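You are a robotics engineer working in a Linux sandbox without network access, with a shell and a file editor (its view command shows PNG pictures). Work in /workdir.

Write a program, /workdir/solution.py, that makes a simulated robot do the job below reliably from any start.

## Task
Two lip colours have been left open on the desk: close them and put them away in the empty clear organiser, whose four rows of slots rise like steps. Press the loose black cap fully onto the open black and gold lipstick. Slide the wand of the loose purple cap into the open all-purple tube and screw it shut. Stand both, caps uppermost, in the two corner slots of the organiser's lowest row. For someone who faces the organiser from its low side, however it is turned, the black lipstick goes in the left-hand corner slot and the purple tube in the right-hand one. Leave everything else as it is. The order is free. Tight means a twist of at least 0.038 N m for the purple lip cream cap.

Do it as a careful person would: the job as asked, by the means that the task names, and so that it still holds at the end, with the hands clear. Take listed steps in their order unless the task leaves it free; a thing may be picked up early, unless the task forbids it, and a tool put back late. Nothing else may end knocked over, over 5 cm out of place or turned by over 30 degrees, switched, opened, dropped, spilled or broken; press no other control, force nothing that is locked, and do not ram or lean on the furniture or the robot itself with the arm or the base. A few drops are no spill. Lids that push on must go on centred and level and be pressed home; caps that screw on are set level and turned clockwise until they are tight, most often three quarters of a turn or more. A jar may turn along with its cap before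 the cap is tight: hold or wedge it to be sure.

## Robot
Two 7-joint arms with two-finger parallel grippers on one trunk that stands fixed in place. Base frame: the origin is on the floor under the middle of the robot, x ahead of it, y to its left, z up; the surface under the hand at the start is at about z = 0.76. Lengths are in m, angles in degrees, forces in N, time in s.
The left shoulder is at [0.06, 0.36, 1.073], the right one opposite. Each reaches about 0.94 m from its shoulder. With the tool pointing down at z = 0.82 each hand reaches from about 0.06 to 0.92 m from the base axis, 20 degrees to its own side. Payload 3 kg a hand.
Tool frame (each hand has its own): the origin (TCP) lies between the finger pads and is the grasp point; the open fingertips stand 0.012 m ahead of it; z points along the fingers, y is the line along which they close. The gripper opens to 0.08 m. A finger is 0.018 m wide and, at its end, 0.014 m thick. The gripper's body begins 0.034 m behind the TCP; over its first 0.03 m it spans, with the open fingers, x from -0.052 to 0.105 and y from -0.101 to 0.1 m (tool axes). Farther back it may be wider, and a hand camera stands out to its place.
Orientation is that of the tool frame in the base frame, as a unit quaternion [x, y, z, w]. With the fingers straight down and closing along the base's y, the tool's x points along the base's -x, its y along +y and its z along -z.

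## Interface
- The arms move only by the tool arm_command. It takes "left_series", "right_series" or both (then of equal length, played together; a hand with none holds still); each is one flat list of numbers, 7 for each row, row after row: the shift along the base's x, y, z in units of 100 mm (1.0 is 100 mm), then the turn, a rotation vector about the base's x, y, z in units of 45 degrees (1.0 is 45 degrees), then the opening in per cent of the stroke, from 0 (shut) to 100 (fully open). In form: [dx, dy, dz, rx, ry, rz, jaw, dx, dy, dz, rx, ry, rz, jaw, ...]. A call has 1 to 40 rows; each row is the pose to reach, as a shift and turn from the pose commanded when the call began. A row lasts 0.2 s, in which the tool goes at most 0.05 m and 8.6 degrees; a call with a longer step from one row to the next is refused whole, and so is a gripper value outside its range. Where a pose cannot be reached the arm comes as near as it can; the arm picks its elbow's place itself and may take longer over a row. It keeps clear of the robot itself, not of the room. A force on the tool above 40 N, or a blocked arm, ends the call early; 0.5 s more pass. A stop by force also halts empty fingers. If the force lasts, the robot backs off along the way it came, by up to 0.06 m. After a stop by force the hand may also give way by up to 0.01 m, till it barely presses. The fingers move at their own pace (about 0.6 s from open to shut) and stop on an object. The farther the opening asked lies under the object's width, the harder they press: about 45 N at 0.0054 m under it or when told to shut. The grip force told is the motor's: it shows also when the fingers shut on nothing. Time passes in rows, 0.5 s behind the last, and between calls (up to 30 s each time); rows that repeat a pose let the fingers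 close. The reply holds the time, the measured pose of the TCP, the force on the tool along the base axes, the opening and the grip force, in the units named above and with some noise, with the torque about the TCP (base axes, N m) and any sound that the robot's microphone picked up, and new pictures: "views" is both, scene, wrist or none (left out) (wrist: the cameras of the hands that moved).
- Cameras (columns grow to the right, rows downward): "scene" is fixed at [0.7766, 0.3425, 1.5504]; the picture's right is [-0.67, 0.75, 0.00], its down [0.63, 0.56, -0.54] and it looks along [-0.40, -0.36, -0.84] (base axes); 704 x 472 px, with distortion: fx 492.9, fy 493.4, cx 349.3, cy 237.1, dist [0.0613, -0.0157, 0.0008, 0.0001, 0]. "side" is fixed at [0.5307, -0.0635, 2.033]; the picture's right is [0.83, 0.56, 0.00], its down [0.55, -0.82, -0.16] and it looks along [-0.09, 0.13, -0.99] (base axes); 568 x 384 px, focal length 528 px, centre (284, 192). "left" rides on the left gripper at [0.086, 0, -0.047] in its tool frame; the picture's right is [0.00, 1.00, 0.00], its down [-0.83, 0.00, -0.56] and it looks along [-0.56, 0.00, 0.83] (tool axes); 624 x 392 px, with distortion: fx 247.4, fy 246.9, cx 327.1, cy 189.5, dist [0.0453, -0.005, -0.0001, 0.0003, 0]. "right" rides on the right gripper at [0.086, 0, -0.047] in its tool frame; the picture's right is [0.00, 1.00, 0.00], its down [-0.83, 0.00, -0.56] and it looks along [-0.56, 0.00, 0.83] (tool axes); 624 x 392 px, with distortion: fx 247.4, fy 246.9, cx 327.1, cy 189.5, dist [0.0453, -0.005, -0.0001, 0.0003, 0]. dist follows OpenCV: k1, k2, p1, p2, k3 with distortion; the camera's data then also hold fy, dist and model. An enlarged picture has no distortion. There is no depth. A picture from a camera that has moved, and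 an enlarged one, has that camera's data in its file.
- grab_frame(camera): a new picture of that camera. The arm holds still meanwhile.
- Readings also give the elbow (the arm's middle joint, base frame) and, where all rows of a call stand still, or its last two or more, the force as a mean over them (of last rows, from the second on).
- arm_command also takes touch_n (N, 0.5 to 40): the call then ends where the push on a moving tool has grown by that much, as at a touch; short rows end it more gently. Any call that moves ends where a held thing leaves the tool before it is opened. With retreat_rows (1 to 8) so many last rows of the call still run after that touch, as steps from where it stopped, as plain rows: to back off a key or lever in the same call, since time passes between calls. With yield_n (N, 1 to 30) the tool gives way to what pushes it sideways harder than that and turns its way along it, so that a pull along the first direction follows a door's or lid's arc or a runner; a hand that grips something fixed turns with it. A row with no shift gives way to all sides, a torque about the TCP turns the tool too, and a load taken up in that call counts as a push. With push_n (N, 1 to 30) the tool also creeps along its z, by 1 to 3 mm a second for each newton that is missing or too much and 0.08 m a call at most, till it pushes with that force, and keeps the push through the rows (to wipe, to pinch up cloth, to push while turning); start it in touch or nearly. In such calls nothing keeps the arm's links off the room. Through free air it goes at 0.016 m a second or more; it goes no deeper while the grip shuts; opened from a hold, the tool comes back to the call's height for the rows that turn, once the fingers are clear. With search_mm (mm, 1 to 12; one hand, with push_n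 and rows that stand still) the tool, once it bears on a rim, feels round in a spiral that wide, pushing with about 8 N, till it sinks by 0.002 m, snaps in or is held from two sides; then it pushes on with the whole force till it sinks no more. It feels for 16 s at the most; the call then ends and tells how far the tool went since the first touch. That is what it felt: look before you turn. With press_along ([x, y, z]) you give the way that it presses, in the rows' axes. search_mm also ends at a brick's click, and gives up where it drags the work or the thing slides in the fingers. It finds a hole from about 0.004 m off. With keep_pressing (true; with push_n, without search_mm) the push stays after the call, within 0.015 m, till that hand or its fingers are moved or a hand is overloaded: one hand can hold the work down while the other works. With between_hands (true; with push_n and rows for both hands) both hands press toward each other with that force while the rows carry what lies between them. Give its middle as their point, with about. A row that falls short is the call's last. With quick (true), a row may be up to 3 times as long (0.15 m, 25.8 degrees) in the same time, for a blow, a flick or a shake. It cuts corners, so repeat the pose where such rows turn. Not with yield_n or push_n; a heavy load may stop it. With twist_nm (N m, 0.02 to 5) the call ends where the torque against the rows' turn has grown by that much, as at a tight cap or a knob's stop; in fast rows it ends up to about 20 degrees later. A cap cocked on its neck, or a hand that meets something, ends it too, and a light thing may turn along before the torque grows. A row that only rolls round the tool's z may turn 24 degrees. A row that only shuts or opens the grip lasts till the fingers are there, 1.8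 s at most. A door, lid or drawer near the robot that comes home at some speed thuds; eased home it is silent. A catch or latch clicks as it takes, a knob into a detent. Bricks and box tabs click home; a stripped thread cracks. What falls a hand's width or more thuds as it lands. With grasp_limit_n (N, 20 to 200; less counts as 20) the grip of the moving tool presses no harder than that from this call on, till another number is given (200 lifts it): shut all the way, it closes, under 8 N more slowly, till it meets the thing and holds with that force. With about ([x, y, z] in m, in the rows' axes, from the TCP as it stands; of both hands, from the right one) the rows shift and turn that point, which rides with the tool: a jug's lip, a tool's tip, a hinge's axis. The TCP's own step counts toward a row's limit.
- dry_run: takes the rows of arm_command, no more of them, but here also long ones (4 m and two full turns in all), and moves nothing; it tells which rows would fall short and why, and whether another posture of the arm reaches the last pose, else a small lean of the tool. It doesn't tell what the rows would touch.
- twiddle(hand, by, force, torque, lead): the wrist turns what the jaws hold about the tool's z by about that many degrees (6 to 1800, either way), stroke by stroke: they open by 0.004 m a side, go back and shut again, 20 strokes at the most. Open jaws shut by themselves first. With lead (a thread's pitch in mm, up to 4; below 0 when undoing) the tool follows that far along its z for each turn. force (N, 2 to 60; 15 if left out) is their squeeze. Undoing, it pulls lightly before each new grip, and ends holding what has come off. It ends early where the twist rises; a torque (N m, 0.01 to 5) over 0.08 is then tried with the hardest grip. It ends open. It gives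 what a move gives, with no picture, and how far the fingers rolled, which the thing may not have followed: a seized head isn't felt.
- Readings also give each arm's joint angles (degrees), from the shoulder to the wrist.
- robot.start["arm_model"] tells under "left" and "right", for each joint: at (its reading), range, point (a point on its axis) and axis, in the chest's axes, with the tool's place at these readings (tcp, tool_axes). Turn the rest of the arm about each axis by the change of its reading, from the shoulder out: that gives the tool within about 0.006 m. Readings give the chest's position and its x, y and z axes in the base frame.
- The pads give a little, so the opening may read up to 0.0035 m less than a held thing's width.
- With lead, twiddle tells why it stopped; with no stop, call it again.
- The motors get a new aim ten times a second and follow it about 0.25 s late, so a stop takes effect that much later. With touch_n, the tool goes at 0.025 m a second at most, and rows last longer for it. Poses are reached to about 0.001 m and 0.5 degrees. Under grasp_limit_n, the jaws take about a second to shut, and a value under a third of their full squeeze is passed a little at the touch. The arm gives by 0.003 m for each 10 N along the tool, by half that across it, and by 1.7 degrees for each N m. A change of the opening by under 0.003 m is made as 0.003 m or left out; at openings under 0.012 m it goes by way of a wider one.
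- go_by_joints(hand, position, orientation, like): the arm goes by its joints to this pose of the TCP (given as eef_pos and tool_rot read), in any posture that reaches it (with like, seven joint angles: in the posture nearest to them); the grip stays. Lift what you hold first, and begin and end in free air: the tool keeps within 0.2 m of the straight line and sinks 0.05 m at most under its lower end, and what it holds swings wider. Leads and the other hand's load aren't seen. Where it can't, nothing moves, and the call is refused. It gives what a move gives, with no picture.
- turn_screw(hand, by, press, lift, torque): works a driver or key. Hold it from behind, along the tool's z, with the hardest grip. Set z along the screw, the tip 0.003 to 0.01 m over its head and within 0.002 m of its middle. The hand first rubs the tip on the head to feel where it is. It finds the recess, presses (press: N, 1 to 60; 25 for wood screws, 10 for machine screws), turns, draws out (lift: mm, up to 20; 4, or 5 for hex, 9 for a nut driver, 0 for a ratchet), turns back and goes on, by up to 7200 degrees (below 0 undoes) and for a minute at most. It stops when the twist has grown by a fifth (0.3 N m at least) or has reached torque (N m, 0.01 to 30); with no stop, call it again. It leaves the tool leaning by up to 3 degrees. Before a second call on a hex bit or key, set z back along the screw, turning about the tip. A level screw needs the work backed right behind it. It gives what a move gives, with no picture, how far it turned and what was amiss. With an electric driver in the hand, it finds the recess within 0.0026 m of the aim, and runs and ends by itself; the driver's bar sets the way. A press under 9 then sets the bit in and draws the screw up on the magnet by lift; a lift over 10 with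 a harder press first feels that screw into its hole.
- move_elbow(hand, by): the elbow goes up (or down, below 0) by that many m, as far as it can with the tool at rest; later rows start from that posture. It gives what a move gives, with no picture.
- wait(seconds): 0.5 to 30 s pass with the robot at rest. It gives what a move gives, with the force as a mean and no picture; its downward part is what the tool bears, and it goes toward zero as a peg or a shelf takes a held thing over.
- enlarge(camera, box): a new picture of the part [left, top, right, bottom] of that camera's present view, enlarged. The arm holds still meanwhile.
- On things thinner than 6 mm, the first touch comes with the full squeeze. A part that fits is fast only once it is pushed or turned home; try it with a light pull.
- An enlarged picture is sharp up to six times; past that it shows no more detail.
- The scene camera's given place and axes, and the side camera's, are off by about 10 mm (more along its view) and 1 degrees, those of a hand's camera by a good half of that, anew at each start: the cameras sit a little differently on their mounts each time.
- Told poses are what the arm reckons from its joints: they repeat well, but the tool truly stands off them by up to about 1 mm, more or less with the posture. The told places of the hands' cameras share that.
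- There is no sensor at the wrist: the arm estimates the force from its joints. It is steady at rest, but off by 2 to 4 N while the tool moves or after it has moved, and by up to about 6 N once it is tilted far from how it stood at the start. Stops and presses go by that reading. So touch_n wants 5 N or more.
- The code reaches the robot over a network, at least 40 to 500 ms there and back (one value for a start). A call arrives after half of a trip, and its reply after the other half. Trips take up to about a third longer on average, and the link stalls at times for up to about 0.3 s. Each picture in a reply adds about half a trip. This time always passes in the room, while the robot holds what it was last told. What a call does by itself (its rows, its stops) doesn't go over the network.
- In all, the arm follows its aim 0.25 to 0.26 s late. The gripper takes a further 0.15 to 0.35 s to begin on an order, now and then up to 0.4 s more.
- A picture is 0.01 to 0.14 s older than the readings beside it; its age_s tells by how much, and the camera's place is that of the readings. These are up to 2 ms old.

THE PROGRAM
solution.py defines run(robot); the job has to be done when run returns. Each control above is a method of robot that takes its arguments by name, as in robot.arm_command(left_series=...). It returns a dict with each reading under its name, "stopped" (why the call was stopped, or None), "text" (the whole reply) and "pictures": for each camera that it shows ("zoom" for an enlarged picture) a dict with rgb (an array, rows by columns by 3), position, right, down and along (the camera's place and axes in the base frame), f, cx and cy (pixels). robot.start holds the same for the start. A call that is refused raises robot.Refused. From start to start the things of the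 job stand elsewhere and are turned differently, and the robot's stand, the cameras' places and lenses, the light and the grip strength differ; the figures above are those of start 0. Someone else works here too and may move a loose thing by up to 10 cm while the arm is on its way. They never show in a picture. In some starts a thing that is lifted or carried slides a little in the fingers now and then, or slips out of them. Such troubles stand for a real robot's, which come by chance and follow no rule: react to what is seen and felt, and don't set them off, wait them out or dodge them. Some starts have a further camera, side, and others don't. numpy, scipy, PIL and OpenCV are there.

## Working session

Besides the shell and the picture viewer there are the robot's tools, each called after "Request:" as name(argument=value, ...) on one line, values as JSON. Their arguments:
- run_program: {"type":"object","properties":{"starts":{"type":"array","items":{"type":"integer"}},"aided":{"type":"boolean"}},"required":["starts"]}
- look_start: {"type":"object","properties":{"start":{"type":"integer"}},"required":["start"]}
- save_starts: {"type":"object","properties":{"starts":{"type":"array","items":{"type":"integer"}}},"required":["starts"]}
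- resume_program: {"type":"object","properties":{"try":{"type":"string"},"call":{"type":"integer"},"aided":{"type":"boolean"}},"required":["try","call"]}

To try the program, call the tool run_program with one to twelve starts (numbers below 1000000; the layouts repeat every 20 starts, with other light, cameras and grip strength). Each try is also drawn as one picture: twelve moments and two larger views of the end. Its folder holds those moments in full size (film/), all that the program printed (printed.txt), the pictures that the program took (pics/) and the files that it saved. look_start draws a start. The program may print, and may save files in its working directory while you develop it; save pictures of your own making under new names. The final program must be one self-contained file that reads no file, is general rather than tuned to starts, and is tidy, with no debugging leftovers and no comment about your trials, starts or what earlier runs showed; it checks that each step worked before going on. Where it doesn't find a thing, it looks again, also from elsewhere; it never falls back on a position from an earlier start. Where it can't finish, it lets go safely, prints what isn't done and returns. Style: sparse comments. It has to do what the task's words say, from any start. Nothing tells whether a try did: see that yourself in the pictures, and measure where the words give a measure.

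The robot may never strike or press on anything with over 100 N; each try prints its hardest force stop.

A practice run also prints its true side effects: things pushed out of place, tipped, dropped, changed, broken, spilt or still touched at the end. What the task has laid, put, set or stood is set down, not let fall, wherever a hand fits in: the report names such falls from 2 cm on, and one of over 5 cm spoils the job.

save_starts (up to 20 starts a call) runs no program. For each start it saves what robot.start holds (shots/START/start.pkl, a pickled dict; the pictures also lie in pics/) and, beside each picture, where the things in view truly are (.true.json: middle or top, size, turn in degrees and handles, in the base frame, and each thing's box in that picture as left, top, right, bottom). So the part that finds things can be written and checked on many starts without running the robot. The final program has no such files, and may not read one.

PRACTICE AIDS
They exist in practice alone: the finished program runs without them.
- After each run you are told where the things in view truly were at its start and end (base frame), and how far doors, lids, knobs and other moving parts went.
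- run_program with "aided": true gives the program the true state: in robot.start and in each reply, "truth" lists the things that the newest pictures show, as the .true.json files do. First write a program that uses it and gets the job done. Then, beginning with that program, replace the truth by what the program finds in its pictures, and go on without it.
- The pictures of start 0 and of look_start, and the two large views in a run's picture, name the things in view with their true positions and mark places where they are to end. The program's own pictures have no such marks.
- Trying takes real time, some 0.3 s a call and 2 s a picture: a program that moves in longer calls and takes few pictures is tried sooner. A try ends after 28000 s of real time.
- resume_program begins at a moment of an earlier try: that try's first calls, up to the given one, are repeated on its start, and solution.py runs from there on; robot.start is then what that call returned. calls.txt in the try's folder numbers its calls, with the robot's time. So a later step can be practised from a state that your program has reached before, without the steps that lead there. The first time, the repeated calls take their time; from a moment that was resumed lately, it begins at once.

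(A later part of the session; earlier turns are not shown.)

```bash
cd /workdir && sed -n 480,930p solution.py
```

```text
    """The best colour fits of a shape that something props up, at any angle, in line with a point."""
    X = np.repeat(view.patches(shape.hue, near[2], near, 0.03), 150, 0)
    rise = RANDOM.uniform(DESK + 0.015, DESK + 0.08, (len(X), 1)) - near[2]
    X += (view.centre - X) * rise / (view.centre[2] - near[2])
    found = search(view, shape, X[:30000], unit(RANDOM.normal(size=X.shape))[:30000], np.zeros(3), 10, 8)
    return [thing for thing in found if thing.a[2] > -0.7]


def best_fit(views, guesses, reach=0.002):
    """Of several guesses, each a list of things, the one that best explains the pictures after a fit."""
    for things in guesses:
        fit([copy(view) for view in views], things, reach)
    return max(guesses, key=lambda things: sum(thing.quality for thing in things))


def best_of(view, guesses):
    return best_fit([view], [[thing] for thing in guesses])[0] if guesses else None


def jittered(things, count):
    """The things as they are, and ever more shifted and turned within their planes."""
    guesses = [[copy(thing) for thing in things] for _ in range(count)]
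    for spread, guess in zip(np.linspace(0, 1, count), guesses):
        for thing in guess:
            thing.nudge(spread * np.r_[across(RANDOM.normal(0, 0.002, 3), thing.n), thing.n * RANDOM.normal(0, 0.035)])
    return guesses


def organiser_spots(view, count):
    """Places where faint bright lines crowd."""
    X = view.ground(DESK + 0.04, 0.01)
    size = (view.centre[2] - DESK - 0.04) / view.f
    patch = lattice(np.arange(-0.04, 0.041, 0.02), np.arange(-0.04, 0.041, 0.02), [0])
    crowd = view.sample(cv2.blur(view.lines(size), (int(0.025 / size),) * 2), X[:, None] + patch)
    score = np.minimum(crowd, 0.15).mean(1) * view.sample(view.maps['plain'], X[:, None] + patch).mean(1) ** 2
    return [X[i] - UP * 0.04 for i in distinct(score, X, np.tile(UP, (len(X), 1)), count, 0.09)]


def search_organiser(view, spot):
    """The organiser's best fit within 5 cm of a spot, however it is turned."""
    size = view.pixel_size(spot + UP * 0.04)
    lines = cv2.GaussianBlur(view.lines(size), (0, 0), 0.0008 / size)
    steps = np.arange(-0.05, 0.051, 0.002)
    places, axes = spot + lattice(steps, steps, [0]), headings(2.5)
    patterns = [ORGANISER.outline(0, a, UP)[0][1::3] for a in axes]
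    scores = np.array([view.sample(lines, places[:, None] + pattern).mean(1) for pattern in patterns])
    places = places[scores.argmax(1)]
    guesses = [Thing(ORGANISER, places[i], axes[i], play=0.001) for i in distinct(scores.max(1), places, axes, 4, 0.01)]
    return best_of(view, guesses)


# ---------------------------------------------------------------- robot

CAMERA_AT = np.array([0.086, 0.0, -0.0475])
CAMERA_AXES = np.array([[0.0, -0.8269, -0.5623], [1.0, 0.0, 0.0], [0.0, -0.5623, 0.8269]])
AJAR, WIDE = 0.032, 0.08


def tool_down(yaw=0.0, lean=0.0):
    """Fingers down and camera toward the robot; a positive lean points the fingers toward the camera's side."""
    return turn(UP, yaw) @ turn([0, 1, 0], lean) @ np.diag([-1.0, 1.0, -1.0])


def hand_boxes(gap):
    """Fingers, body, wrist and camera as boxes in the tool frame."""
    finger = np.array([[(-9, 0.5, -6), (9, 14, 12)], [(-10, 8, -20), (10, 22, -2)], [(-11, 14, -34), (11, 32, -14)]])
    finger = finger + [0, gap * 500, 0]
    body = [[(-30, -102, -100), (30, 102, -34)], [(-52, -17, -87), (-28, 17, -51)],
            [(-45, -45, -250), (45, 45, -100)], [(30, -15, -70), (105, 15, -36)]]
    return np.concatenate([finger, np.sort(finger * [1, -1, 1], 1), body]) / 1000


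def clearance(p, R, gap, things):
    """The least distance between a hand at this pose and the things."""
    balls = np.concatenate([thing.balls() for thing in things] + [[[0, 0, 0, 0]]])
    local, boxes = (balls[:, :3] - p) @ R, hand_boxes(gap)[:, :, None]
    return (length(np.maximum(boxes[:, 0] - local, local - boxes[:, 1]).clip(0)) - balls[:, 3]).min()


class Arm:
    """The kinematics of one arm."""

    def __init__(self, start, name):
        model, chest = start['arm_model'][name], np.array(start['chest position'])
        self.q0, self.limits = np.array(model['at']), np.array(model['range'])
        self.points, self.axes = np.array(model['point']) + chest, unit(model['axis'])
        self.p0 = np.array(model['tcp']) + chest
        self.R0 = Rotation.from_matrix(np.transpose(model['tool_axes'])).as_matrix()

    def forward(self, q):
        turns = Rotation.from_rotvec(self.axes * (q - self.q0)[:, None], degrees=True).as_matrix()
        R, t, points, axes = np.eye(3), np.zeros(3), [], []
        for Q, point, axis in zip(turns, self.points, self.axes):
            points.append(R @ point + t)
            axes.append(R @ axis)
            t, R = t + R @ (point - Q @ point), R @ Q
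        return R @ self.p0 + t, R @ self.R0, np.array(points), np.array(axes)

    def solve(self, p, R, like):
        """Joint angles for a pose, and the degrees left to the nearest limit (below 0 if out of reach)."""
        q, (low, high) = np.array(like, float), self.limits.T
        for k in range(30):
            p1, R1, points, axes = self.forward(q)
            J = np.vstack([np.cross(axes, p1 - points).T, 0.3 * axes.T])
            error = np.r_[p - p1, 0.3 * np.radians(rotvec(R @ R1.T))]
            inverse = J.T @ np.linalg.inv(J @ J.T + 1e-4 * np.eye(6))
            ease = -0.3 * ((2 * q - low - high) / (high - low)) ** 5 * (k < 22)
            step = inverse @ error + (np.eye(7) - inverse @ J) @ ease
            q = np.clip(q + np.degrees(step) * min(1.0, 0.3 / (np.abs(step).max() + 1e-9)), low, high)
        return q, np.minimum(q - low, high - q).min() if length(error) < 0.001 else -1.0

    def posture(self, p, R):
        """Of the postures for a pose, the one farthest from the joints' limits."""
        return max((self.solve(p, R, [10, 20, 10, 120, 0, 80, roll]) for roll in (-160, -45, 70)), key=lambda s: s[1])

    def reaches(self, p, R):
        spare = 0.015 * unit(across(p - self.points[0], UP))
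        return all(self.posture(p + spare - back * R[:, 2], R)[1] > 5 for back in (0, 0.06))

    def follows(self, q, path):
        for p, R in path:
            q, room = self.solve(p, R, q)
            if room < 8:
                return False
        return True


class Hand:
    """One gripper with its camera; load is what it holds, in the tool frame."""

    def __init__(self, rig, name, side):
        start = rig.robot.start
        self.rig, self.name, self.side = rig, name, side
        self.arm, self.lens = Arm(start, name), start['pictures'][name]
        self.mount, self.mount_axes, self.white = CAMERA_AT, CAMERA_AXES, None
        self.load, self.opening = None, WIDE
        self.read(start)

    def read(self, reply):
        keys = 'eef_pos', 'joint angles', 'force'
        self.p, self.q, self.force = (np.array(reply[f'{self.name}_{key}']) for key in keys)
        self.R = Rotation.from_quat(reply[f'{self.name}_tool_rot']).as_matrix()
        self.gap = reply[f'{self.name}_finger_gap']

    @property
    def held(self):
        return self.load and self.load.moved(self.p, self.R)

    def holds(self, shape):
        return self.load is not None and self.load.shape is shape

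    def keep(self, thing):
        """Note where a thing sits between the pads."""
        load = thing.moved(-self.R.T @ self.p, self.R.T)
        self.load = Thing(thing.shape, load.p * [1, 0, 1], load.a * [1, 0, 1], np.array([0.0, 1.0, 0.0]), 0.4)

    def is_at(self, p, R, within=0.003):
        return length(self.p - p) < within and length(rotvec(R @ self.R.T)) < 2

    def shift(self, by, twist=(0, 0, 0), speed=0.2, hold=0, **options):
        rows = min(int(max(length(by) / speed, length(np.array(twist)) / 40) / 0.2) + 1, 40 - hold)
        share = np.minimum(np.arange(1, rows + hold + 1) / rows, 1)
        jaw = np.full(len(share), self.opening / WIDE * 100)
        series = np.c_[np.outer(share, by) * 10, np.outer(share, twist) / 45, jaw]
        reply = self.rig.call('arm_command', **{f'{self.name}_series': series.ravel().tolist()}, **options)
        if reply['stopped']:
            raise Setback(f'the {self.name} hand was stopped: {reply["stopped"]}')

    def move(self, p, R=None, **options):
        self.shift(p - self.p, (0, 0, 0) if R is None else rotvec(R @ self.R.T), **options)

    def settle(self, p, R):
        """Come to rest at a nearby pose, as exactly as the joints' friction allows."""
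        for _ in range(2):
            self.move(p, R, speed=0.05, hold=1)
            if self.is_at(p, R, 0.0009):
                return

    def creep(self, p, R=None):
        self.move(p, R, speed=0.02, touch_n=8)

    def feed(self, way, distance, step, limit, gauge=None, line=None, lead=0.0):
        """Go straight in small steps; tells whether the gauging hand came to feel the limiting force.

        With a point on a line, the load's axis is steered onto that line at the height lead.
        """
        gauge, start, trim, asked, rest, bears = gauge or self, self.p, np.zeros(3), 0.0, None, False
        while not bears and (self.p - start) @ way < distance and asked < distance + 0.02:
            before = trim
            if line is not None:
                trim = np.clip(trim + 0.4 * across(line - self.held.at(lead), way), -0.0015, 0.0015)
            self.shift(way * step + trim - before)
            asked += step
            rest = gauge.force if rest is None else rest
            bears = abs((gauge.force - rest) @ way) > limit
        strain = asked - (self.p - start) @ way
        if strain > 0.002:
            self.shift(way * (0.001 - strain), speed=0.02)
        return bears

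    def open(self, opening=AJAR):
        self.load = None
        if opening != self.opening:
            self.opening = opening
            self.shift(np.zeros(3), hold=1)

    def grip(self, thing):
        self.opening = 0.0
        self.shift(np.zeros(3), hold=1)
        if abs(self.gap - 2 * thing.shape.radius) > 0.0035:
            raise Setback(f'the {self.name} hand missed the {thing.shape.name}')
        self.keep(thing)

    def back_off(self, distance=0.06):
        way = self.held.a if self.load else -self.R[:, 2]
        self.shift(distance * (way if way @ self.R[:, 2] < 0 else UP), speed=0.06)

    def hang(self, R):
        """How far below the TCP the hand and its load reach."""
        lowest = (hand_boxes(WIDE) * R[2]).min(1).sum(1).min()
        if self.load:
            balls = self.load.moved(np.zeros(3), R).balls()
            lowest = min(lowest, (balls[:, 2] - balls[:, 3]).min())
        return -lowest

    def crossing(self, p, R):
        """How far the hand, at this pose, reaches past the middle toward the other arm."""
        return max(-self.side * x[1] for x in (p, p - 0.2 * R[:, 2]))

    def travel(self, p, R):
        """Go up, across and down to a pose in free air."""
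        if self.is_at(p, R):
            return
        shares = np.linspace(0, 1, 7)
        turns = Rotation.from_rotvec(np.outer(shares, rotvec(R @ self.R.T)), degrees=True).as_matrix() @ self.R
        height = self.rig.skyline() + 0.015 + max(map(self.hang, turns))
        here, there = (np.r_[x[:2], max(x[2], height)] for x in (self.p, p))
        if here[2] > self.p[2] + 0.002:
            self.move(here)
        if self.arm.follows(self.q, [*zip(here + np.outer(shares, there - here), turns), (p + 0.04 * R[:, 2], R)]):
            self.move(there, R)
        if not self.is_at(there, R, 0.01):
            self.move(self.p + UP * 0.04)
            self.swing(there + UP * 0.04, R)
        self.move(p, R, speed=0.12, hold=1)
        if not self.is_at(p, R):
            raise OutOfReach(f'the {self.name} arm did not get where it should')

    def swing(self, p, R):
        """Go by the joints in short hops that keep clear of the desk, its back and the other arm."""
        goal = self.arm.posture(p, R)[0]
        limit, hops = max(self.crossing(self.p, self.R), self.crossing(p, R), 0), []
        for q in np.linspace(self.q, goal, int(np.abs(goal - self.q).max() / 50) + 2)[1:-1]:
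            x, Q = self.arm.forward(q)[:2]
            x = np.array([np.clip(x[0], 0.47, 0.7), x[1] + self.side * max(self.crossing(x, Q) - limit, 0),
                          max(x[2], self.rig.skyline() + 0.06 + self.hang(Q))])
            q = self.arm.solve(x, Q, q)[0]
            hops.append((*self.arm.forward(q)[:2], q))
        for x, Q, q in hops + [(p, R, goal)]:
            with suppress(OutOfReach):
                self.rig.call('go_by_joints', hand=self.name, position=x.tolist(), like=q.tolist(),
                              orientation=Rotation.from_matrix(Q).as_quat().tolist())
        if not self.is_at(p, R, 0.01):
            self.move(p, R)
        if not self.is_at(p, R, 0.01):
            raise OutOfReach(f'the {self.name} arm found no way')

    def park(self, out=0.33):
        self.travel(np.array([0.48, max(out, 0.33, self.side * self.p[1]) * self.side, 0.95]), tool_down())

    def picture(self, balls=None, margin=0.008):
        """An undistorted picture of the whole view, or enlarged to show these balls."""
        size = np.array(self.lens['rgb'].shape[1::-1])
        middle, half = size / 2, size / 2
        if balls is not None:
            d = ((balls[:, :3] - self.p) @ self.R - self.mount) @ self.mount_axes
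            depth, extent = np.maximum(d[:, 2:], 0.03), balls[:, 3:] + margin
            low, high = (self.lens['f'] * (d[:, :2] + s * extent) / depth for s in (-1, 1))
            low, high = low.min(0), high.max(0)
            half = size * np.clip(((high - low) / size).max() * 0.53, 1 / 12, 0.5)
            middle = np.clip((low + high) * 0.51 + [self.lens['cx'], self.lens['cy']], half, size - half)
        box = np.r_[middle - half, middle + half].round().astype(int).tolist()
        picture = self.rig.call('enlarge', camera=self.name, box=box)['pictures']['zoom']
        axes = np.column_stack([picture[key] for key in ('right', 'down', 'along')])
        self.R = Rotation.from_matrix(axes @ CAMERA_AXES.T).as_matrix()
        return picture

    def look(self, balls=None, margin=0.008):
        picture = self.picture(balls, margin)
        screens = [(hand.p, hand.R, hand_boxes(hand.gap)[:-1 if hand is self else None]) for hand in self.rig.hands]
        return View(picture, self.white, self.p + self.R @ self.mount, self.R @ self.mount_axes, screens)

    def calibrate(self):
        """Over the desk: take its colour as white, and find how the camera sits from where it sees the pads."""
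        self.white = np.median(self.picture()['rgb'].reshape(-1, 3), 0)
        doubt = np.diag([0.006] * 3 + [0.008] * 3) ** 2
        for opening in (0.02, 0.06):
            self.open(opening)
            view = View(self.picture(np.array([[*self.p, 0.025]])), self.white, self.mount, self.mount_axes, [])
            pads = Thing(pad_edges(self.gap), [0, 0, 0], [1, 0, 0])
            view.doubt, pads.slack = doubt, lambda: 1e-14 * np.eye(6)
            if opening == 0.02:
                X, N = pads.shape.outline(pads.p, pads.a, self.mount)
                N *= 0.0015 * np.sign(dot(N, X - np.sign(X) * [0, self.gap / 2 + 0.005, 0] - [0, 0, 0.003]))
                steps = np.arange(-0.02, 0.0201, 0.0015)
                shifts, grey = lattice(steps, steps, steps[::2])[:, None], view.grey.clip(0, 0.8)
                score = (view.sample(grey, X + N - shifts) - view.sample(grey, X - N - shifts)).mean(1)
                view.centre = self.mount + shifts[score.argmax(), 0]
            doubt = fit([view], [pads], 0.0015)[:6, :6]
            self.mount, self.mount_axes = view.centre, view.axes
        self.open(WIDE)


class Rig:
    """Both hands, and what is known to be on the desk."""

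    def __init__(self, robot):
        self.robot, self.known, self.heard = robot, {}, ''
        self.hands = self.left, self.right = Hand(self, 'left', 1), Hand(self, 'right', -1)

    def call(self, control, **arguments):
        try:
            reply = getattr(self.robot, control)(**arguments)
        except self.robot.Refused as refusal:
            raise OutOfReach(f'{control} was refused: {refusal}') from None
        self.heard += ''.join(re.findall(r'heard:.*', reply['text']))
        if 'left_eef_pos' in reply:
            for hand in self.hands:
                hand.read(reply)
            for hand in self.hands:
                if hand.load and hand.gap < hand.load.shape.radius:
                    name, hand.load = hand.load.shape.name, None
                    raise Setback(f'the {name} slipped out of the {hand.name} hand')
        return reply

    def besides(self, shape):
        return [thing for thing in self.known.values() if thing.shape is not shape]

    def forget(self, *shapes):
        for shape in shapes:
            self.known.pop(shape, None)

    def skyline(self):
        return max([DESK + 0.065] + [thing.balls()[:, 2].max() for thing in self.known.values()])

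    def make_way(self, hand, p, R):
        """Park the other hand, the farther out the more this one reaches across."""
        (self.right if hand is self.left else self.left).park(0.36 + hand.crossing(p, R))


# ---------------------------------------------------------------- the job

# Where the right hand presents things to the left: the point it grips, the thing's axis, and its own side of it.
STAGE = np.array([0.49, 0.0, 0.94])
STAGE_AXIS = unit([0.383, 0.663, 0.643])
STAGE_OUT = turn(STAGE_AXIS, 45) @ unit(across(UP, STAGE_AXIS))
YAWS = sorted(range(-165, 181, 15), key=abs)
# Places to look from: side, position and lean.
LOOKOUTS = [(1, (0.52, 0.20, 1.02), 40), (-1, (0.52, -0.20, 1.02), 40), (-1, (0.62, -0.02, 1.02), 5),
            (1, (0.62, 0.22, 1.02), 10), (-1, (0.62, -0.28, 1.02), 10), (1, (0.45, 0.0, 1.0), 30),
            (1, (0.48, 0.45, 1.02), 25), (-1, (0.48, -0.45, 1.02), 25)]
ORGANISER_LOOKOUTS = [(-1, (0.62, -0.02, 1.02), 5), (1, (0.62, 0.12, 1.02), 5), (-1, (0.66, -0.12, 1.02), 12),
                      (1, (0.52, 0.05, 1.02), 10)]


def slanted(point, axis, out):
    """A grip on a thing's side, tipped by 30 degrees so that the thing's top end stays free."""
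    c, s = np.cos(np.radians(30)), np.sin(np.radians(30))
    return point + 0.0078 * out, frame(s * axis - c * out, c * axis + s * out)


def slanted_grips(thing):
    return [slanted(thing.at(thing.shape.side_grip), thing.a, unit(across(UP, thing.a)))]


def top_grips(thing):
    return [(thing.at(thing.shape.top_grip), frame(-thing.a, tool_down(yaw)[:, 0])) for yaw in YAWS]


def any_grips(thing):
    """Grips on a lying thing: from its middle out to its ends, either way round, upright, slanted or rolled."""
    out, middle = unit(across(UP, thing.a)), thing.shape.middle
    ways = [(thing.at(middle + share * (middle - 0.006)), sign * thing.a)
            for share in (0, 0.5, -0.5, 1, -1) for sign in (1, -1)]
    rolled = [turn(thing.a, roll) @ out for roll in (-9, 9)]
    return ([(point + 0.0055 * out, frame(-out, axis)) for point, axis in ways]
            + [slanted(point, axis, out) for point, axis in ways]
            + [(point + 0.0093 * aslant, frame(-aslant, axis)) for point, axis in ways for aslant in rolled])


def carrying(load, foot, elevation=90):
    """Hand poses that put a load's foot at a point, with its axis raised by this angle."""
    lean = (np.degrees(np.arctan2(load.a[2], load.a[0])) + elevation + 90) % 180 - 90
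    return [(foot - R @ load.p, R) for R in (tool_down(yaw, lean) for yaw in YAWS)]


def aligned(hand, foot, axis):
    """The pose nearest to the present one that puts the load's foot here and its axis along this one."""
    R = Rotation.align_vectors([axis], [hand.held.a])[0].as_matrix() @ hand.R
    return foot - R @ hand.load.p, R


class Job(Rig):
    """The left hand carries caps and closed products by their tops; the right picks up what lies and holds it."""

    def __init__(self, robot):
        super().__init__(robot)
        self.capped, self.closed, self.blocked, self.repeats = set(), set(), [], 0

    # ---- seeing

    def prepare(self):
        for hand, product, (_, p, lean) in zip(self.hands, (BLACK, PURPLE), LOOKOUTS):
            if hand.white is None:
                hand.travel(np.array(p), tool_down(0, lean))
                hand.calibrate()
                self.scan(hand, hand.look(), [product.cap, product.body])

    def lookouts(self, places):
        """Bring one hand after another to where it overlooks the desk, empty hands first."""
        places = [(self.hands[side < 0], np.array(p), tool_down(0, lean)) for side, p, lean in places]
        for hand, p, R in sorted(places, key=lambda place: place[0].load is not None):
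            if abs(p[1]) < 0.15 or min(h.side * h.p[1] for h in self.hands) < 0.15:
                self.make_way(hand, p, R)
            if hand.load is None:
                hand.open(WIDE)
            hand.travel(p, R)
            yield hand, hand.look()

    def scan(self, hand, view, shapes):
        """Enlarge what looks like these shapes, and note those that bear it out."""
        organiser = self.known.get(ORGANISER)
        for shape in shapes:
            for guess in sorted(search_desk(view, shape, 3), key=lambda thing: -thing.colour)[:3]:
                best = self.known.get(shape)
                if guess.colour < 0.3 or (best and best.quality > 0.55):
                    break
                close = hand.look(np.array([[*guess.centre, shape.top - shape.low]]), 0)
                thing = best_of(close, search_desk(close, shape, 3, guess.centre, 0.025))
                if organiser and length(guess.centre - organiser.p) < 0.14:
                    thing = self.or_propped(hand, close, shape, guess.centre, thing)
                if thing and thing.quality > (best.quality if best else 0.4):
                    self.known[shape] = thing

    def or_propped(self, hand, view, shape, near, thing):
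        """A part may have fallen on the organiser instead of the desk; a second view from aside decides."""
        propped = best_of(view, search_aloft(view, shape, near))
        if not propped or propped.quality < max(0.5, thing.quality + 0.1 if thing else 0):
            return thing
        home = hand.p
        hand.shift(np.array([-0.04, 0.06 * hand.side, 0]), hold=1)
```

```bash
cd /workdir && sed -n 930,1389p solution.py
```

```text
        hand.shift(np.array([-0.04, 0.06 * hand.side, 0]), hold=1)
        views = [view, hand.look(propped.balls(), 0.03)]
        hand.move(home, hold=1)
        return best_fit(views, [[guess] for guess in (thing, propped) if guess])[0]

    def locate(self, product):
        """Find the parts that no hand holds or, once the cap has been on, the whole."""
        parts = [shape for shape in (product.cap, product.body) if not any(hand.holds(shape) for hand in self.hands)]
        if product.whole in self.known or all(shape in self.known for shape in parts):
            return
        shapes = [product.whole] * (product in self.capped and len(parts) == 2) + parts
        places = sorted(LOOKOUTS[:2], key=lambda place: -place[0] * product.corner) + LOOKOUTS[2:]
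        for hand, view in self.lookouts(places[self.repeats:] + places[:self.repeats]):
            if product in self.closed:
                self.known[product.whole] = self.in_slot(product)
                with suppress(Setback):
                    self.refresh(hand, product.whole)
            self.scan(hand, view, [shape for shape in shapes if shape not in self.known])
            apart = all(shape in self.known for shape in parts)
            if product.whole in self.known and (product in self.closed or not apart):
                self.forget(*parts)
                self.tell_ends(hand, product)
                return
            if apart:
                self.forget(product.whole)
                self.closed.discard(product)
                return
        missing = [shape.name for shape in parts if shape not in self.known]
        self.forget(*parts)
        raise Setback('not found: ' + ', '.join(missing))

    def tell_ends(self, hand, product):
        """Find from the seam which end of a closed product that has fallen over is the cap."""
        whole = self.known[product.whole]
        if not whole.stands:
            view = hand.look(whole.balls(), 0.004)
            whole = best_of(view, [whole])
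            self.known[product.whole] = max((whole, whole.reversed()), key=lambda thing: view.seam(thing, product.seat))

    def locate_organiser(self):
        if ORGANISER in self.known:
            return
        for hand, view in self.lookouts(ORGANISER_LOOKOUTS):
            for spot in organiser_spots(view, 3):
                for _ in range(2):
                    close = hand.look(np.array([[*(spot + UP * 0.03), 0.12]]), 0)
                    close.blockers = self.besides(ORGANISER) + [hand.held] * bool(hand.load)
                    found = search_organiser(close, spot)
                    if found is None or found.support < 0.6:
                        break
                    if found.support > 0.85 and length(found.p - spot) < 0.02:
                        self.known[ORGANISER] = found
                        return
                    spot = found.p
        raise Setback('not found: organiser')

    def refresh(self, hand, shape):
        """Look again at a thing on the desk; it is forgotten if it is no longer about there."""
        thing = self.known.pop(shape)
        view = hand.look(thing.balls(), 0.015)
        view.blockers = self.besides(shape) + [hand.held] * bool(hand.load)
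        if shape is ORGANISER:
            shifts = lattice([0, -0.003, 0.003], [0, -0.003, 0.003], [0])
            found = best_of(view, [thing.moved(shift, np.eye(3)) for shift in shifts])
            # Most of the walls would also fit one slot farther on.
            rival = best_of(view, [found.moved(SLOT_PITCH * turn(UP, 90 * k) @ found.a, np.eye(3)) for k in range(4)])
            least = max(0.75, rival.quality - 0.04)
        else:
            found, least = best_of(view, [copy(thing)] + search_around(view, thing, 0.012, 15)), 0.35
        if found.quality < least:
            raise Setback(f'the {shape.name} is not where it was')
        self.known[shape] = found
        return found

    def check_load(self, hand):
        """See how the load sits in the fingers now."""
        held = hand.held
        view = hand.look(held.balls(), 0.012)
        found = best_of(view, [hand.held] + search_around(view, held, 0.012, 25))
        if found.quality < 0.25:
            self.lay_down(hand)
            raise Setback(f'the {held.shape.name} sat badly in the {hand.name} hand')
        hand.keep(found)
        if hand is self.left and found.shape is BLACK.cap and not view.shows('gold', found.at(found.shape.top)):
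            self.lay_down(hand, flat=True)
            self.known[found.shape] = self.known[found.shape].reversed()
            raise Setback('the black cap was upside down')

    def measure(self, things, near):
        """Fit things round a point as the left hand sees them; the right looks too while it holds the last of them."""
        balls = np.concatenate([thing.balls() for thing in things])
        balls = balls[length(balls[:, :3] - near) < 0.065]
        views, guesses = [self.left.look(balls, 0.006)], jittered(things, 10)
        if len(things) == 1:
            guesses += [[found] for found in search_around(views[0], things[0], 0.012, 20)]
        if self.right.load:
            views.append(self.right.look(balls, 0.006))
            views[1].doubt *= 25
            for guess in guesses:
                guess[-1].give = 0.0015
        things = best_fit(views, guesses, 0.003)
        for thing in things:
            if thing.quality < 0.2:
                raise Setback(f'the {thing.shape.name} was not seen where it should be')
        return things

    # ---- handling

    def choose(self, hand, poses, target=None):
        """The first of these poses that the arm reaches, those well clear of all things but the target first."""
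        rooms = [min(clearance(p, R, AJAR, self.besides(target)), 0.012) // 0.003 for p, R in poses]
        for room, pose in sorted(zip(rooms, poses), key=lambda pair: -pair[0]):
            if room > 0 and hand.crossing(*pose) < 0.18 and hand.arm.reaches(*pose):
                return pose
        raise OutOfReach(f'the {hand.name} hand finds no room or reach')

    def grasp(self, hand, shape, grips):
        untried = [(p, R) for p, R in grips(self.known[shape])
                   if sum(length(p - point) < 0.003 for point in self.blocked) < 2]
        p, R = self.choose(hand, untried, shape)
        if hand.load:
            self.lay_down(hand)
        self.make_way(hand, p, R)
        hand.open()
        hand.travel(p - 0.075 * R[:, 2], R)
        for back in (0.028, 0.0):
            thing = self.refresh(hand, shape)
            p, R = min(grips(thing), key=lambda pose: length(rotvec(pose[1] @ R.T)) + 100 * length(pose[0] - p))
            if back:
                hand.move(p - back * R[:, 2], R, speed=0.08, hold=1)
        hand.settle(p - 0.025 * R[:, 2], R)
        self.blocked.append(p)
        hand.creep(p, R)
        self.blocked.pop()
        hand.grip(self.known.pop(shape))

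    def free_spot(self, view):
        """A bare place in the middle of the desk, away from the known things."""
        middle = np.array([0.48, -0.02, DESK])
        spots = view.ground(DESK, 0.02, middle, 0.17)
        if len(spots) == 0:
            raise Setback('no free place is in view')
        patch = lattice(np.arange(-0.08, 0.081, 0.008), np.arange(-0.04, 0.041, 0.008), [0])
        score = 10 * view.sample(view.maps['plain'], spots[:, None] + patch).mean(1) - length(spots - middle)
        for thing in self.known.values():
            score -= 5 * (0.11 - length((spots[:, None] - thing.balls()[:, :3])[..., :2]).min(1)).clip(0)
        return spots[score.argmax()]

    def lay_down(self, hand, flat=False):
        """Set the load down gently at a free place: standing if it is held by its top and may stand."""
        _, view = next(self.lookouts([(hand.side, (0.55, 0.04 * hand.side - 0.02, 1.02), 25)]))
        spot, load = self.free_spot(view), hand.load
        shape, middle = load.shape, (load.shape.low + load.shape.top) / 2
        elevation = 0 if load.a[2] > -0.7 else 152 if flat or shape.low < 0 else 90
        poses = [(spot - R @ load.at(middle) * [1, 1, 0] + UP * (hand.hang(R) + 0.012), R)
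                 for _, R in carrying(load, spot, elevation)]
        p, R = self.choose(hand, poses)
        self.make_way(hand, p, R)
        hand.travel(p + UP * 0.03, R)
        hand.move(p, R, speed=0.04)
        hand.feed(-UP, 0.025 if elevation == 90 else 0.009, 0.001, 4)
        held = hand.held
        hand.open()
        hand.back_off()
        axis, height = (UP, 0) if elevation == 90 else (unit(across(held.a, UP)), shape.radius)
        self.known[shape] = Thing(shape, [*(held.at(middle) - axis * middle)[:2], DESK + height], axis)

    def push_clear(self, hand, thing):
        """With shut fingers, push a thing that lies by the organiser along its wall, if possible to the nearer end."""
        organiser, sweep = self.known[ORGANISER], np.linspace(0, 0.09, 10)
        axes = [a * np.sign(a @ (thing.centre - organiser.p)) for a in (organiser.a, np.cross(UP, organiser.a))]
        out, along = sorted(axes, key=lambda axis: abs(axis @ thing.a))
        for sign, aside, lean in lattice((1, -1), (0.003, 0.01), (8, 21)):
            way, R = sign * along, frame(-UP, out) @ turn([0, 1, 0], -lean)
            p = min(thing.at(thing.shape.low), thing.at(thing.shape.top), key=way.dot) - 0.025 * way + aside * out
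            p[2] = DESK + 0.018
            if hand.arm.reaches(p, R) and min(clearance(p + s * way, R, 0, self.besides(None)) for s in sweep) > 0.0005:
                self.make_way(hand, p, R)
                hand.open(0.0)
                hand.travel(p + UP * 0.04, R)
                hand.creep(p, R)
                hand.creep(p + sweep[-1] * way, R)
                hand.back_off()
                return

    def bring_near(self, shape):
        """Move a lying thing to the middle of the desk with whichever hand gets at it."""
        hands = sorted(self.hands, key=lambda hand: -hand.side * self.known[shape].centre[1])
        for hand in hands:
            with suppress(OutOfReach):
                self.grasp(hand, shape, any_grips)
            if hand.holds(shape):
                self.lay_down(hand)
                raise Setback(f'the {shape.name} had to be moved to a free place first')
        thing = self.known.pop(shape)
        if length(thing.centre - self.known[ORGANISER].p) < 0.16:
            self.push_clear(min(hands, key=lambda hand: hand.load is not None), thing)
        raise Setback(f'neither hand got round the {shape.name}')

    def present(self, shape):
        """The right hand takes up a lying thing and holds it out, top end toward the left hand."""
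        right, stage = self.right, slanted(STAGE, STAGE_AXIS, STAGE_OUT)
        if not right.holds(shape):
            try:
                self.grasp(right, shape, slanted_grips)
            except OutOfReach:
                self.bring_near(shape)
        if not right.is_at(*stage, 0.02):
            self.make_way(right, *stage)
            right.travel(*stage)
        self.check_load(right)

    def embrace(self, side, tilt=0, look=True):
        """Bring the open left hand round the top of what the right holds, its camera toward this side."""
        def pose(thing, back):
            return thing.at(thing.shape.top_grip + back), frame(-thing.a, side) @ turn([0, 1, 0], tilt)

        left, thing = self.left, self.right.held
        if look:
            if left.load:
                self.lay_down(left)
                raise Setback('the left hand had to be emptied first')
            left.open()
            if length(left.p - thing.at(thing.shape.top)) > 0.07:
                left.travel(*pose(thing, 0.09))
            left.move(*pose(thing, 0.04), speed=0.08, hold=1)
            thing, = self.measure([thing], thing.at(thing.shape.top - 0.02))
            left.settle(*pose(thing, 0.025))
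        left.creep(*pose(thing, 0))
        left.settle(*pose(thing, 0))
        return thing

    def take_over(self, tilt=0):
        thing = self.embrace(-STAGE_OUT, tilt)
        self.left.grip(thing)
        self.right.open()
        self.right.back_off(0.05)
        self.left.back_off(0.03)

    def line_up(self, body, lead, gap):
        """Bring the cap's part at the height lead onto the body's axis, this far from the body's top."""
        left, top = self.left, body.shape.top
        for _ in range(4):
            left.settle(*aligned(left, body.at(top + gap - lead), body.a))
            cap, body = self.measure([left.held, body], body.at(top + gap / 2))
            left.load = cap.moved(-left.R.T @ left.p, left.R.T)
            if length(across(cap.at(lead) - body.p, body.a)) < 0.002:
                break
        return body

    def enter(self, body, lead, gap):
        """Feed the cap's part at the height lead past the body's top, trying a little aside where it is stopped."""
        left = self.left
        gauge, limit = (self.right, 3) if self.right.load else (left, 4)
        for aside in ((0, 0), (0, 0), (0.7, 0), (-0.7, 0), (0, 0.6), (0, -0.6), (1.4, 0), (-1.4, 0)):
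            body = self.line_up(body, lead, gap)
            line = body.at(body.shape.top) + left.R[:, :2] @ aside / 1000
            left.settle(*aligned(left, line + body.a * (0.004 - lead), body.a))
            if not left.feed(-body.a, 0.008, 0.001, limit, gauge, line, lead):
                return body
        raise Setback(f'the {left.load.shape.name} kept meeting the rim of the {body.shape.name}')

    def press(self, product, body):
        """Press the held cap home, harder only as long as it neither snaps nor reaches its seat."""
        left, self.heard = self.left, ''
        for force in (12, 18, 26):
            bears = left.feed(-body.a, 0.02, 0.0012, force, self.right if self.right.load else left, left.held.p)
            seated = bears and force > 12 and (left.held.p - body.p) @ body.a < product.seat + 0.0007
            if seated or 'snap' in self.heard:
                self.closed.add(product)
                return
            if not bears:
                break
        raise Setback(f'the {product.cap.name} did not go home')

    def join(self, product):
        """Put the cap, which the left hand holds, onto the body."""
        left, right, shape = self.left, self.right, product.body
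        clear = shape.top - product.cap.low + 0.024
        if right.holds(shape):
            body = right.held
            R = frame(-body.a, np.cross(STAGE_OUT, body.a))
            left.travel(body.at(clear) - R @ left.load.p, R)
        else:
            p, R = self.choose(left, carrying(left.load, self.known[shape].at(product.seat)), shape)
            self.make_way(left, p, R)
            left.travel(p + UP * (clear - product.seat), R)
            body = self.refresh(left, shape)
        self.check_load(left)
        if product.screws:
            body = self.enter(body, product.cap.low, 0.007)
            self.capped.add(product)
            left.creep(*aligned(left, body.at(shape.top + 0.005), body.a))
            body = self.enter(body, 0.0, 0.004)
            left.feed(-body.a, 0.005, 0.0007, 3, right)
            left.open()
            right.keep(Thing(product.whole, body.p, body.a))
            self.screw(product, False)
            return
        # From a smaller gap, the dark inside of the sleeve would merge with the cap's outline.
        body = self.enter(body, 0.0, 0.024)
        self.capped.add(product)
        self.forget(shape)
        left.creep(*aligned(left, body.at(product.seat + 0.01), body.a))
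        self.press(product, body)
        left.keep(Thing(product.whole, left.held.at(-product.seat), left.held.a))
        if right.load:
            right.open()
            right.back_off(0.05)

    def screw(self, product, approach):
        """Turn the cap until the twist stops it at once, then see that no gap is left."""
        self.embrace(np.cross(STAGE_OUT, STAGE_AXIS), look=approach)
        stops = 0
        for _ in range(7):
            text = self.call('twiddle', hand='left', by=360, force=20, torque=0.08, lead=2)['text']
            rolled = re.search(r'fingers rolled: *(-?[\d.]+)', text)
            stops = stops + 1 if 'twist' in text and rolled and abs(float(rolled[1])) < 15 else 0
            if stops == 2:
                break
        self.left.opening = self.left.gap
        self.left.open()
        self.left.back_off(0.04)
        whole = self.right.held
        cap = Thing(product.cap, whole.at(product.seat), whole.a, whole.n)
        body = Thing(product.body, whole.p, whole.a, whole.n)
        cap.give = 0.0015
        cap, body = self.measure([cap, body], cap.p)
        if stops < 2 or (cap.p - body.p) @ body.a > product.seat + 0.0015:
            raise Setback(f'the {product.cap.name} did not come tight')
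        self.closed.add(product)

    def slot(self, product):
        organiser = self.known[ORGANISER]
        aside = np.cross(UP, organiser.a) * 2.5 * SLOT_PITCH * product.corner
        return organiser.at(-1.5 * SLOT_PITCH) + aside + UP * SLOT_FLOOR

    def in_slot(self, product):
        return Thing(product.whole, self.slot(product), UP, play=4)

    def tilt_for(self, product):
        """The least tilt of the left hand's grip with which it reaches the slot."""
        top = self.slot(product) + UP * product.whole.top
        for tilt in (0, -15, -28):
            if any(self.left.arm.reaches(top + UP * 0.02, tool_down(yaw, tilt)) for yaw in (0, -30)):
                break
        return tilt

    def put_away(self, product):
        left, hover = self.left, UP * (SLOT_WALL + 0.012)
        p, R = self.choose(left, carrying(left.load, self.slot(product)))
        self.make_way(left, p, R)
        left.travel(p + hover, R)
        for _ in range(3):
            self.check_load(left)
            self.refresh(left, ORGANISER)
            slot = self.slot(product)
            p, R = aligned(left, slot + hover, UP)
            there = left.is_at(p, R)
            left.settle(p, R)
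            if there:
                break
        left.creep(p - UP * 0.008, R)
        if left.feed(-UP, 0.02, 0.002, 6, line=slot):
            raise Setback(f'the {product.name} met a wall of the slot')
        left.creep(p - hover + UP * 0.006, R)
        if not left.feed(-UP, 0.016, 0.001, 4):
            raise Setback(f'the {product.name} met no floor')
        left.open()
        self.known[product.whole] = self.in_slot(product)
        left.shift(UP * 0.055, speed=0.06, hold=1)

    # ---- the whole job

    def in_place(self, product):
        whole = self.known.get(product.whole)
        return bool(whole and whole.stands and length((whole.at(whole.shape.top) - self.slot(product))[:2]) < 0.011)

    def finish(self, product):
        """Take a product from whatever state it is in to its slot."""
        left, right = self.hands
        self.prepare()
        self.locate_organiser()
        if not (left.holds(product.whole) or right.holds(product.whole)):
            self.locate(product)
        if self.in_place(product):
            return
        whole = self.known.get(product.whole)
        if whole and whole.stands:
            self.grasp(left, product.whole, top_grips)
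            if not product.screws and product not in self.closed:
                self.press(product, Thing(product.body, whole.p - UP * product.seat, UP))
        elif whole or right.holds(product.whole):
            self.present(product.whole)
            if product.screws and product not in self.closed:
                self.screw(product, True)
        elif not left.holds(product.whole):
            if product.cap in self.known and self.known[product.cap].stands:
                self.grasp(left, product.cap, top_grips)
            elif not left.holds(product.cap):
                self.present(product.cap)
                self.take_over()
            if right.holds(product.body) or product.screws or not self.known[product.body].stands:
                self.present(product.body)
            self.join(product)
        if right.holds(product.whole):
            self.take_over(self.tilt_for(product))
        self.put_away(product)
        self.refresh(left, product.whole)
        if not self.in_place(product):
            raise Setback(f'the {product.name} is not in its slot')

    def recover(self):
        """Draw the hands back from whatever they are at."""
        for hand in self.hands:
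            with suppress(Setback):
                if hand.load is None:
                    hand.open(max(hand.opening, AJAR))
                if (hand is self.left or hand.load is None) and (hand.p[2] < 0.93 or hand.side * hand.p[1] < 0.15):
                    hand.back_off()

    def complete(self, product):
        """Keep at a product, looking from elsewhere when a setback repeats; let go if it cannot be finished."""
        setbacks, self.repeats = [], 0
        while len(setbacks) < 20 and self.repeats < 4:
            try:
                self.finish(product)
                return True
            except (Setback, LookupError, ValueError, cv2.error) as setback:
                print(f'{product.name}: {setback}')
                self.repeats = setbacks.count(str(setback))
                setbacks.append(str(setback))
                self.recover()
                if self.repeats:
                    self.forget(product.cap, product.body, product.whole)
        for hand in self.hands:
            with suppress(Setback):
                if hand.load:
                    self.lay_down(hand)
        return False

    def review(self):
        """A last look from above; what is no longer where it was left is forgotten."""
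        hand, _ = next(self.lookouts(ORGANISER_LOOKOUTS))
        for shape in list(self.known):
            with suppress(Setback):
                self.refresh(hand, shape)


def run(robot):
    job = Job(robot)
    for product in (BLACK, PURPLE):
        job.complete(product)
    with suppress(Setback):
        job.review()
    undone = [product.name for product in (BLACK, PURPLE) if not job.complete(product)]
    for hand in job.hands:
        with suppress(Setback):
            hand.park()
    print('Not done: ' + ', '.join(undone) if undone else 'Both are closed and stand in their slots.')
```

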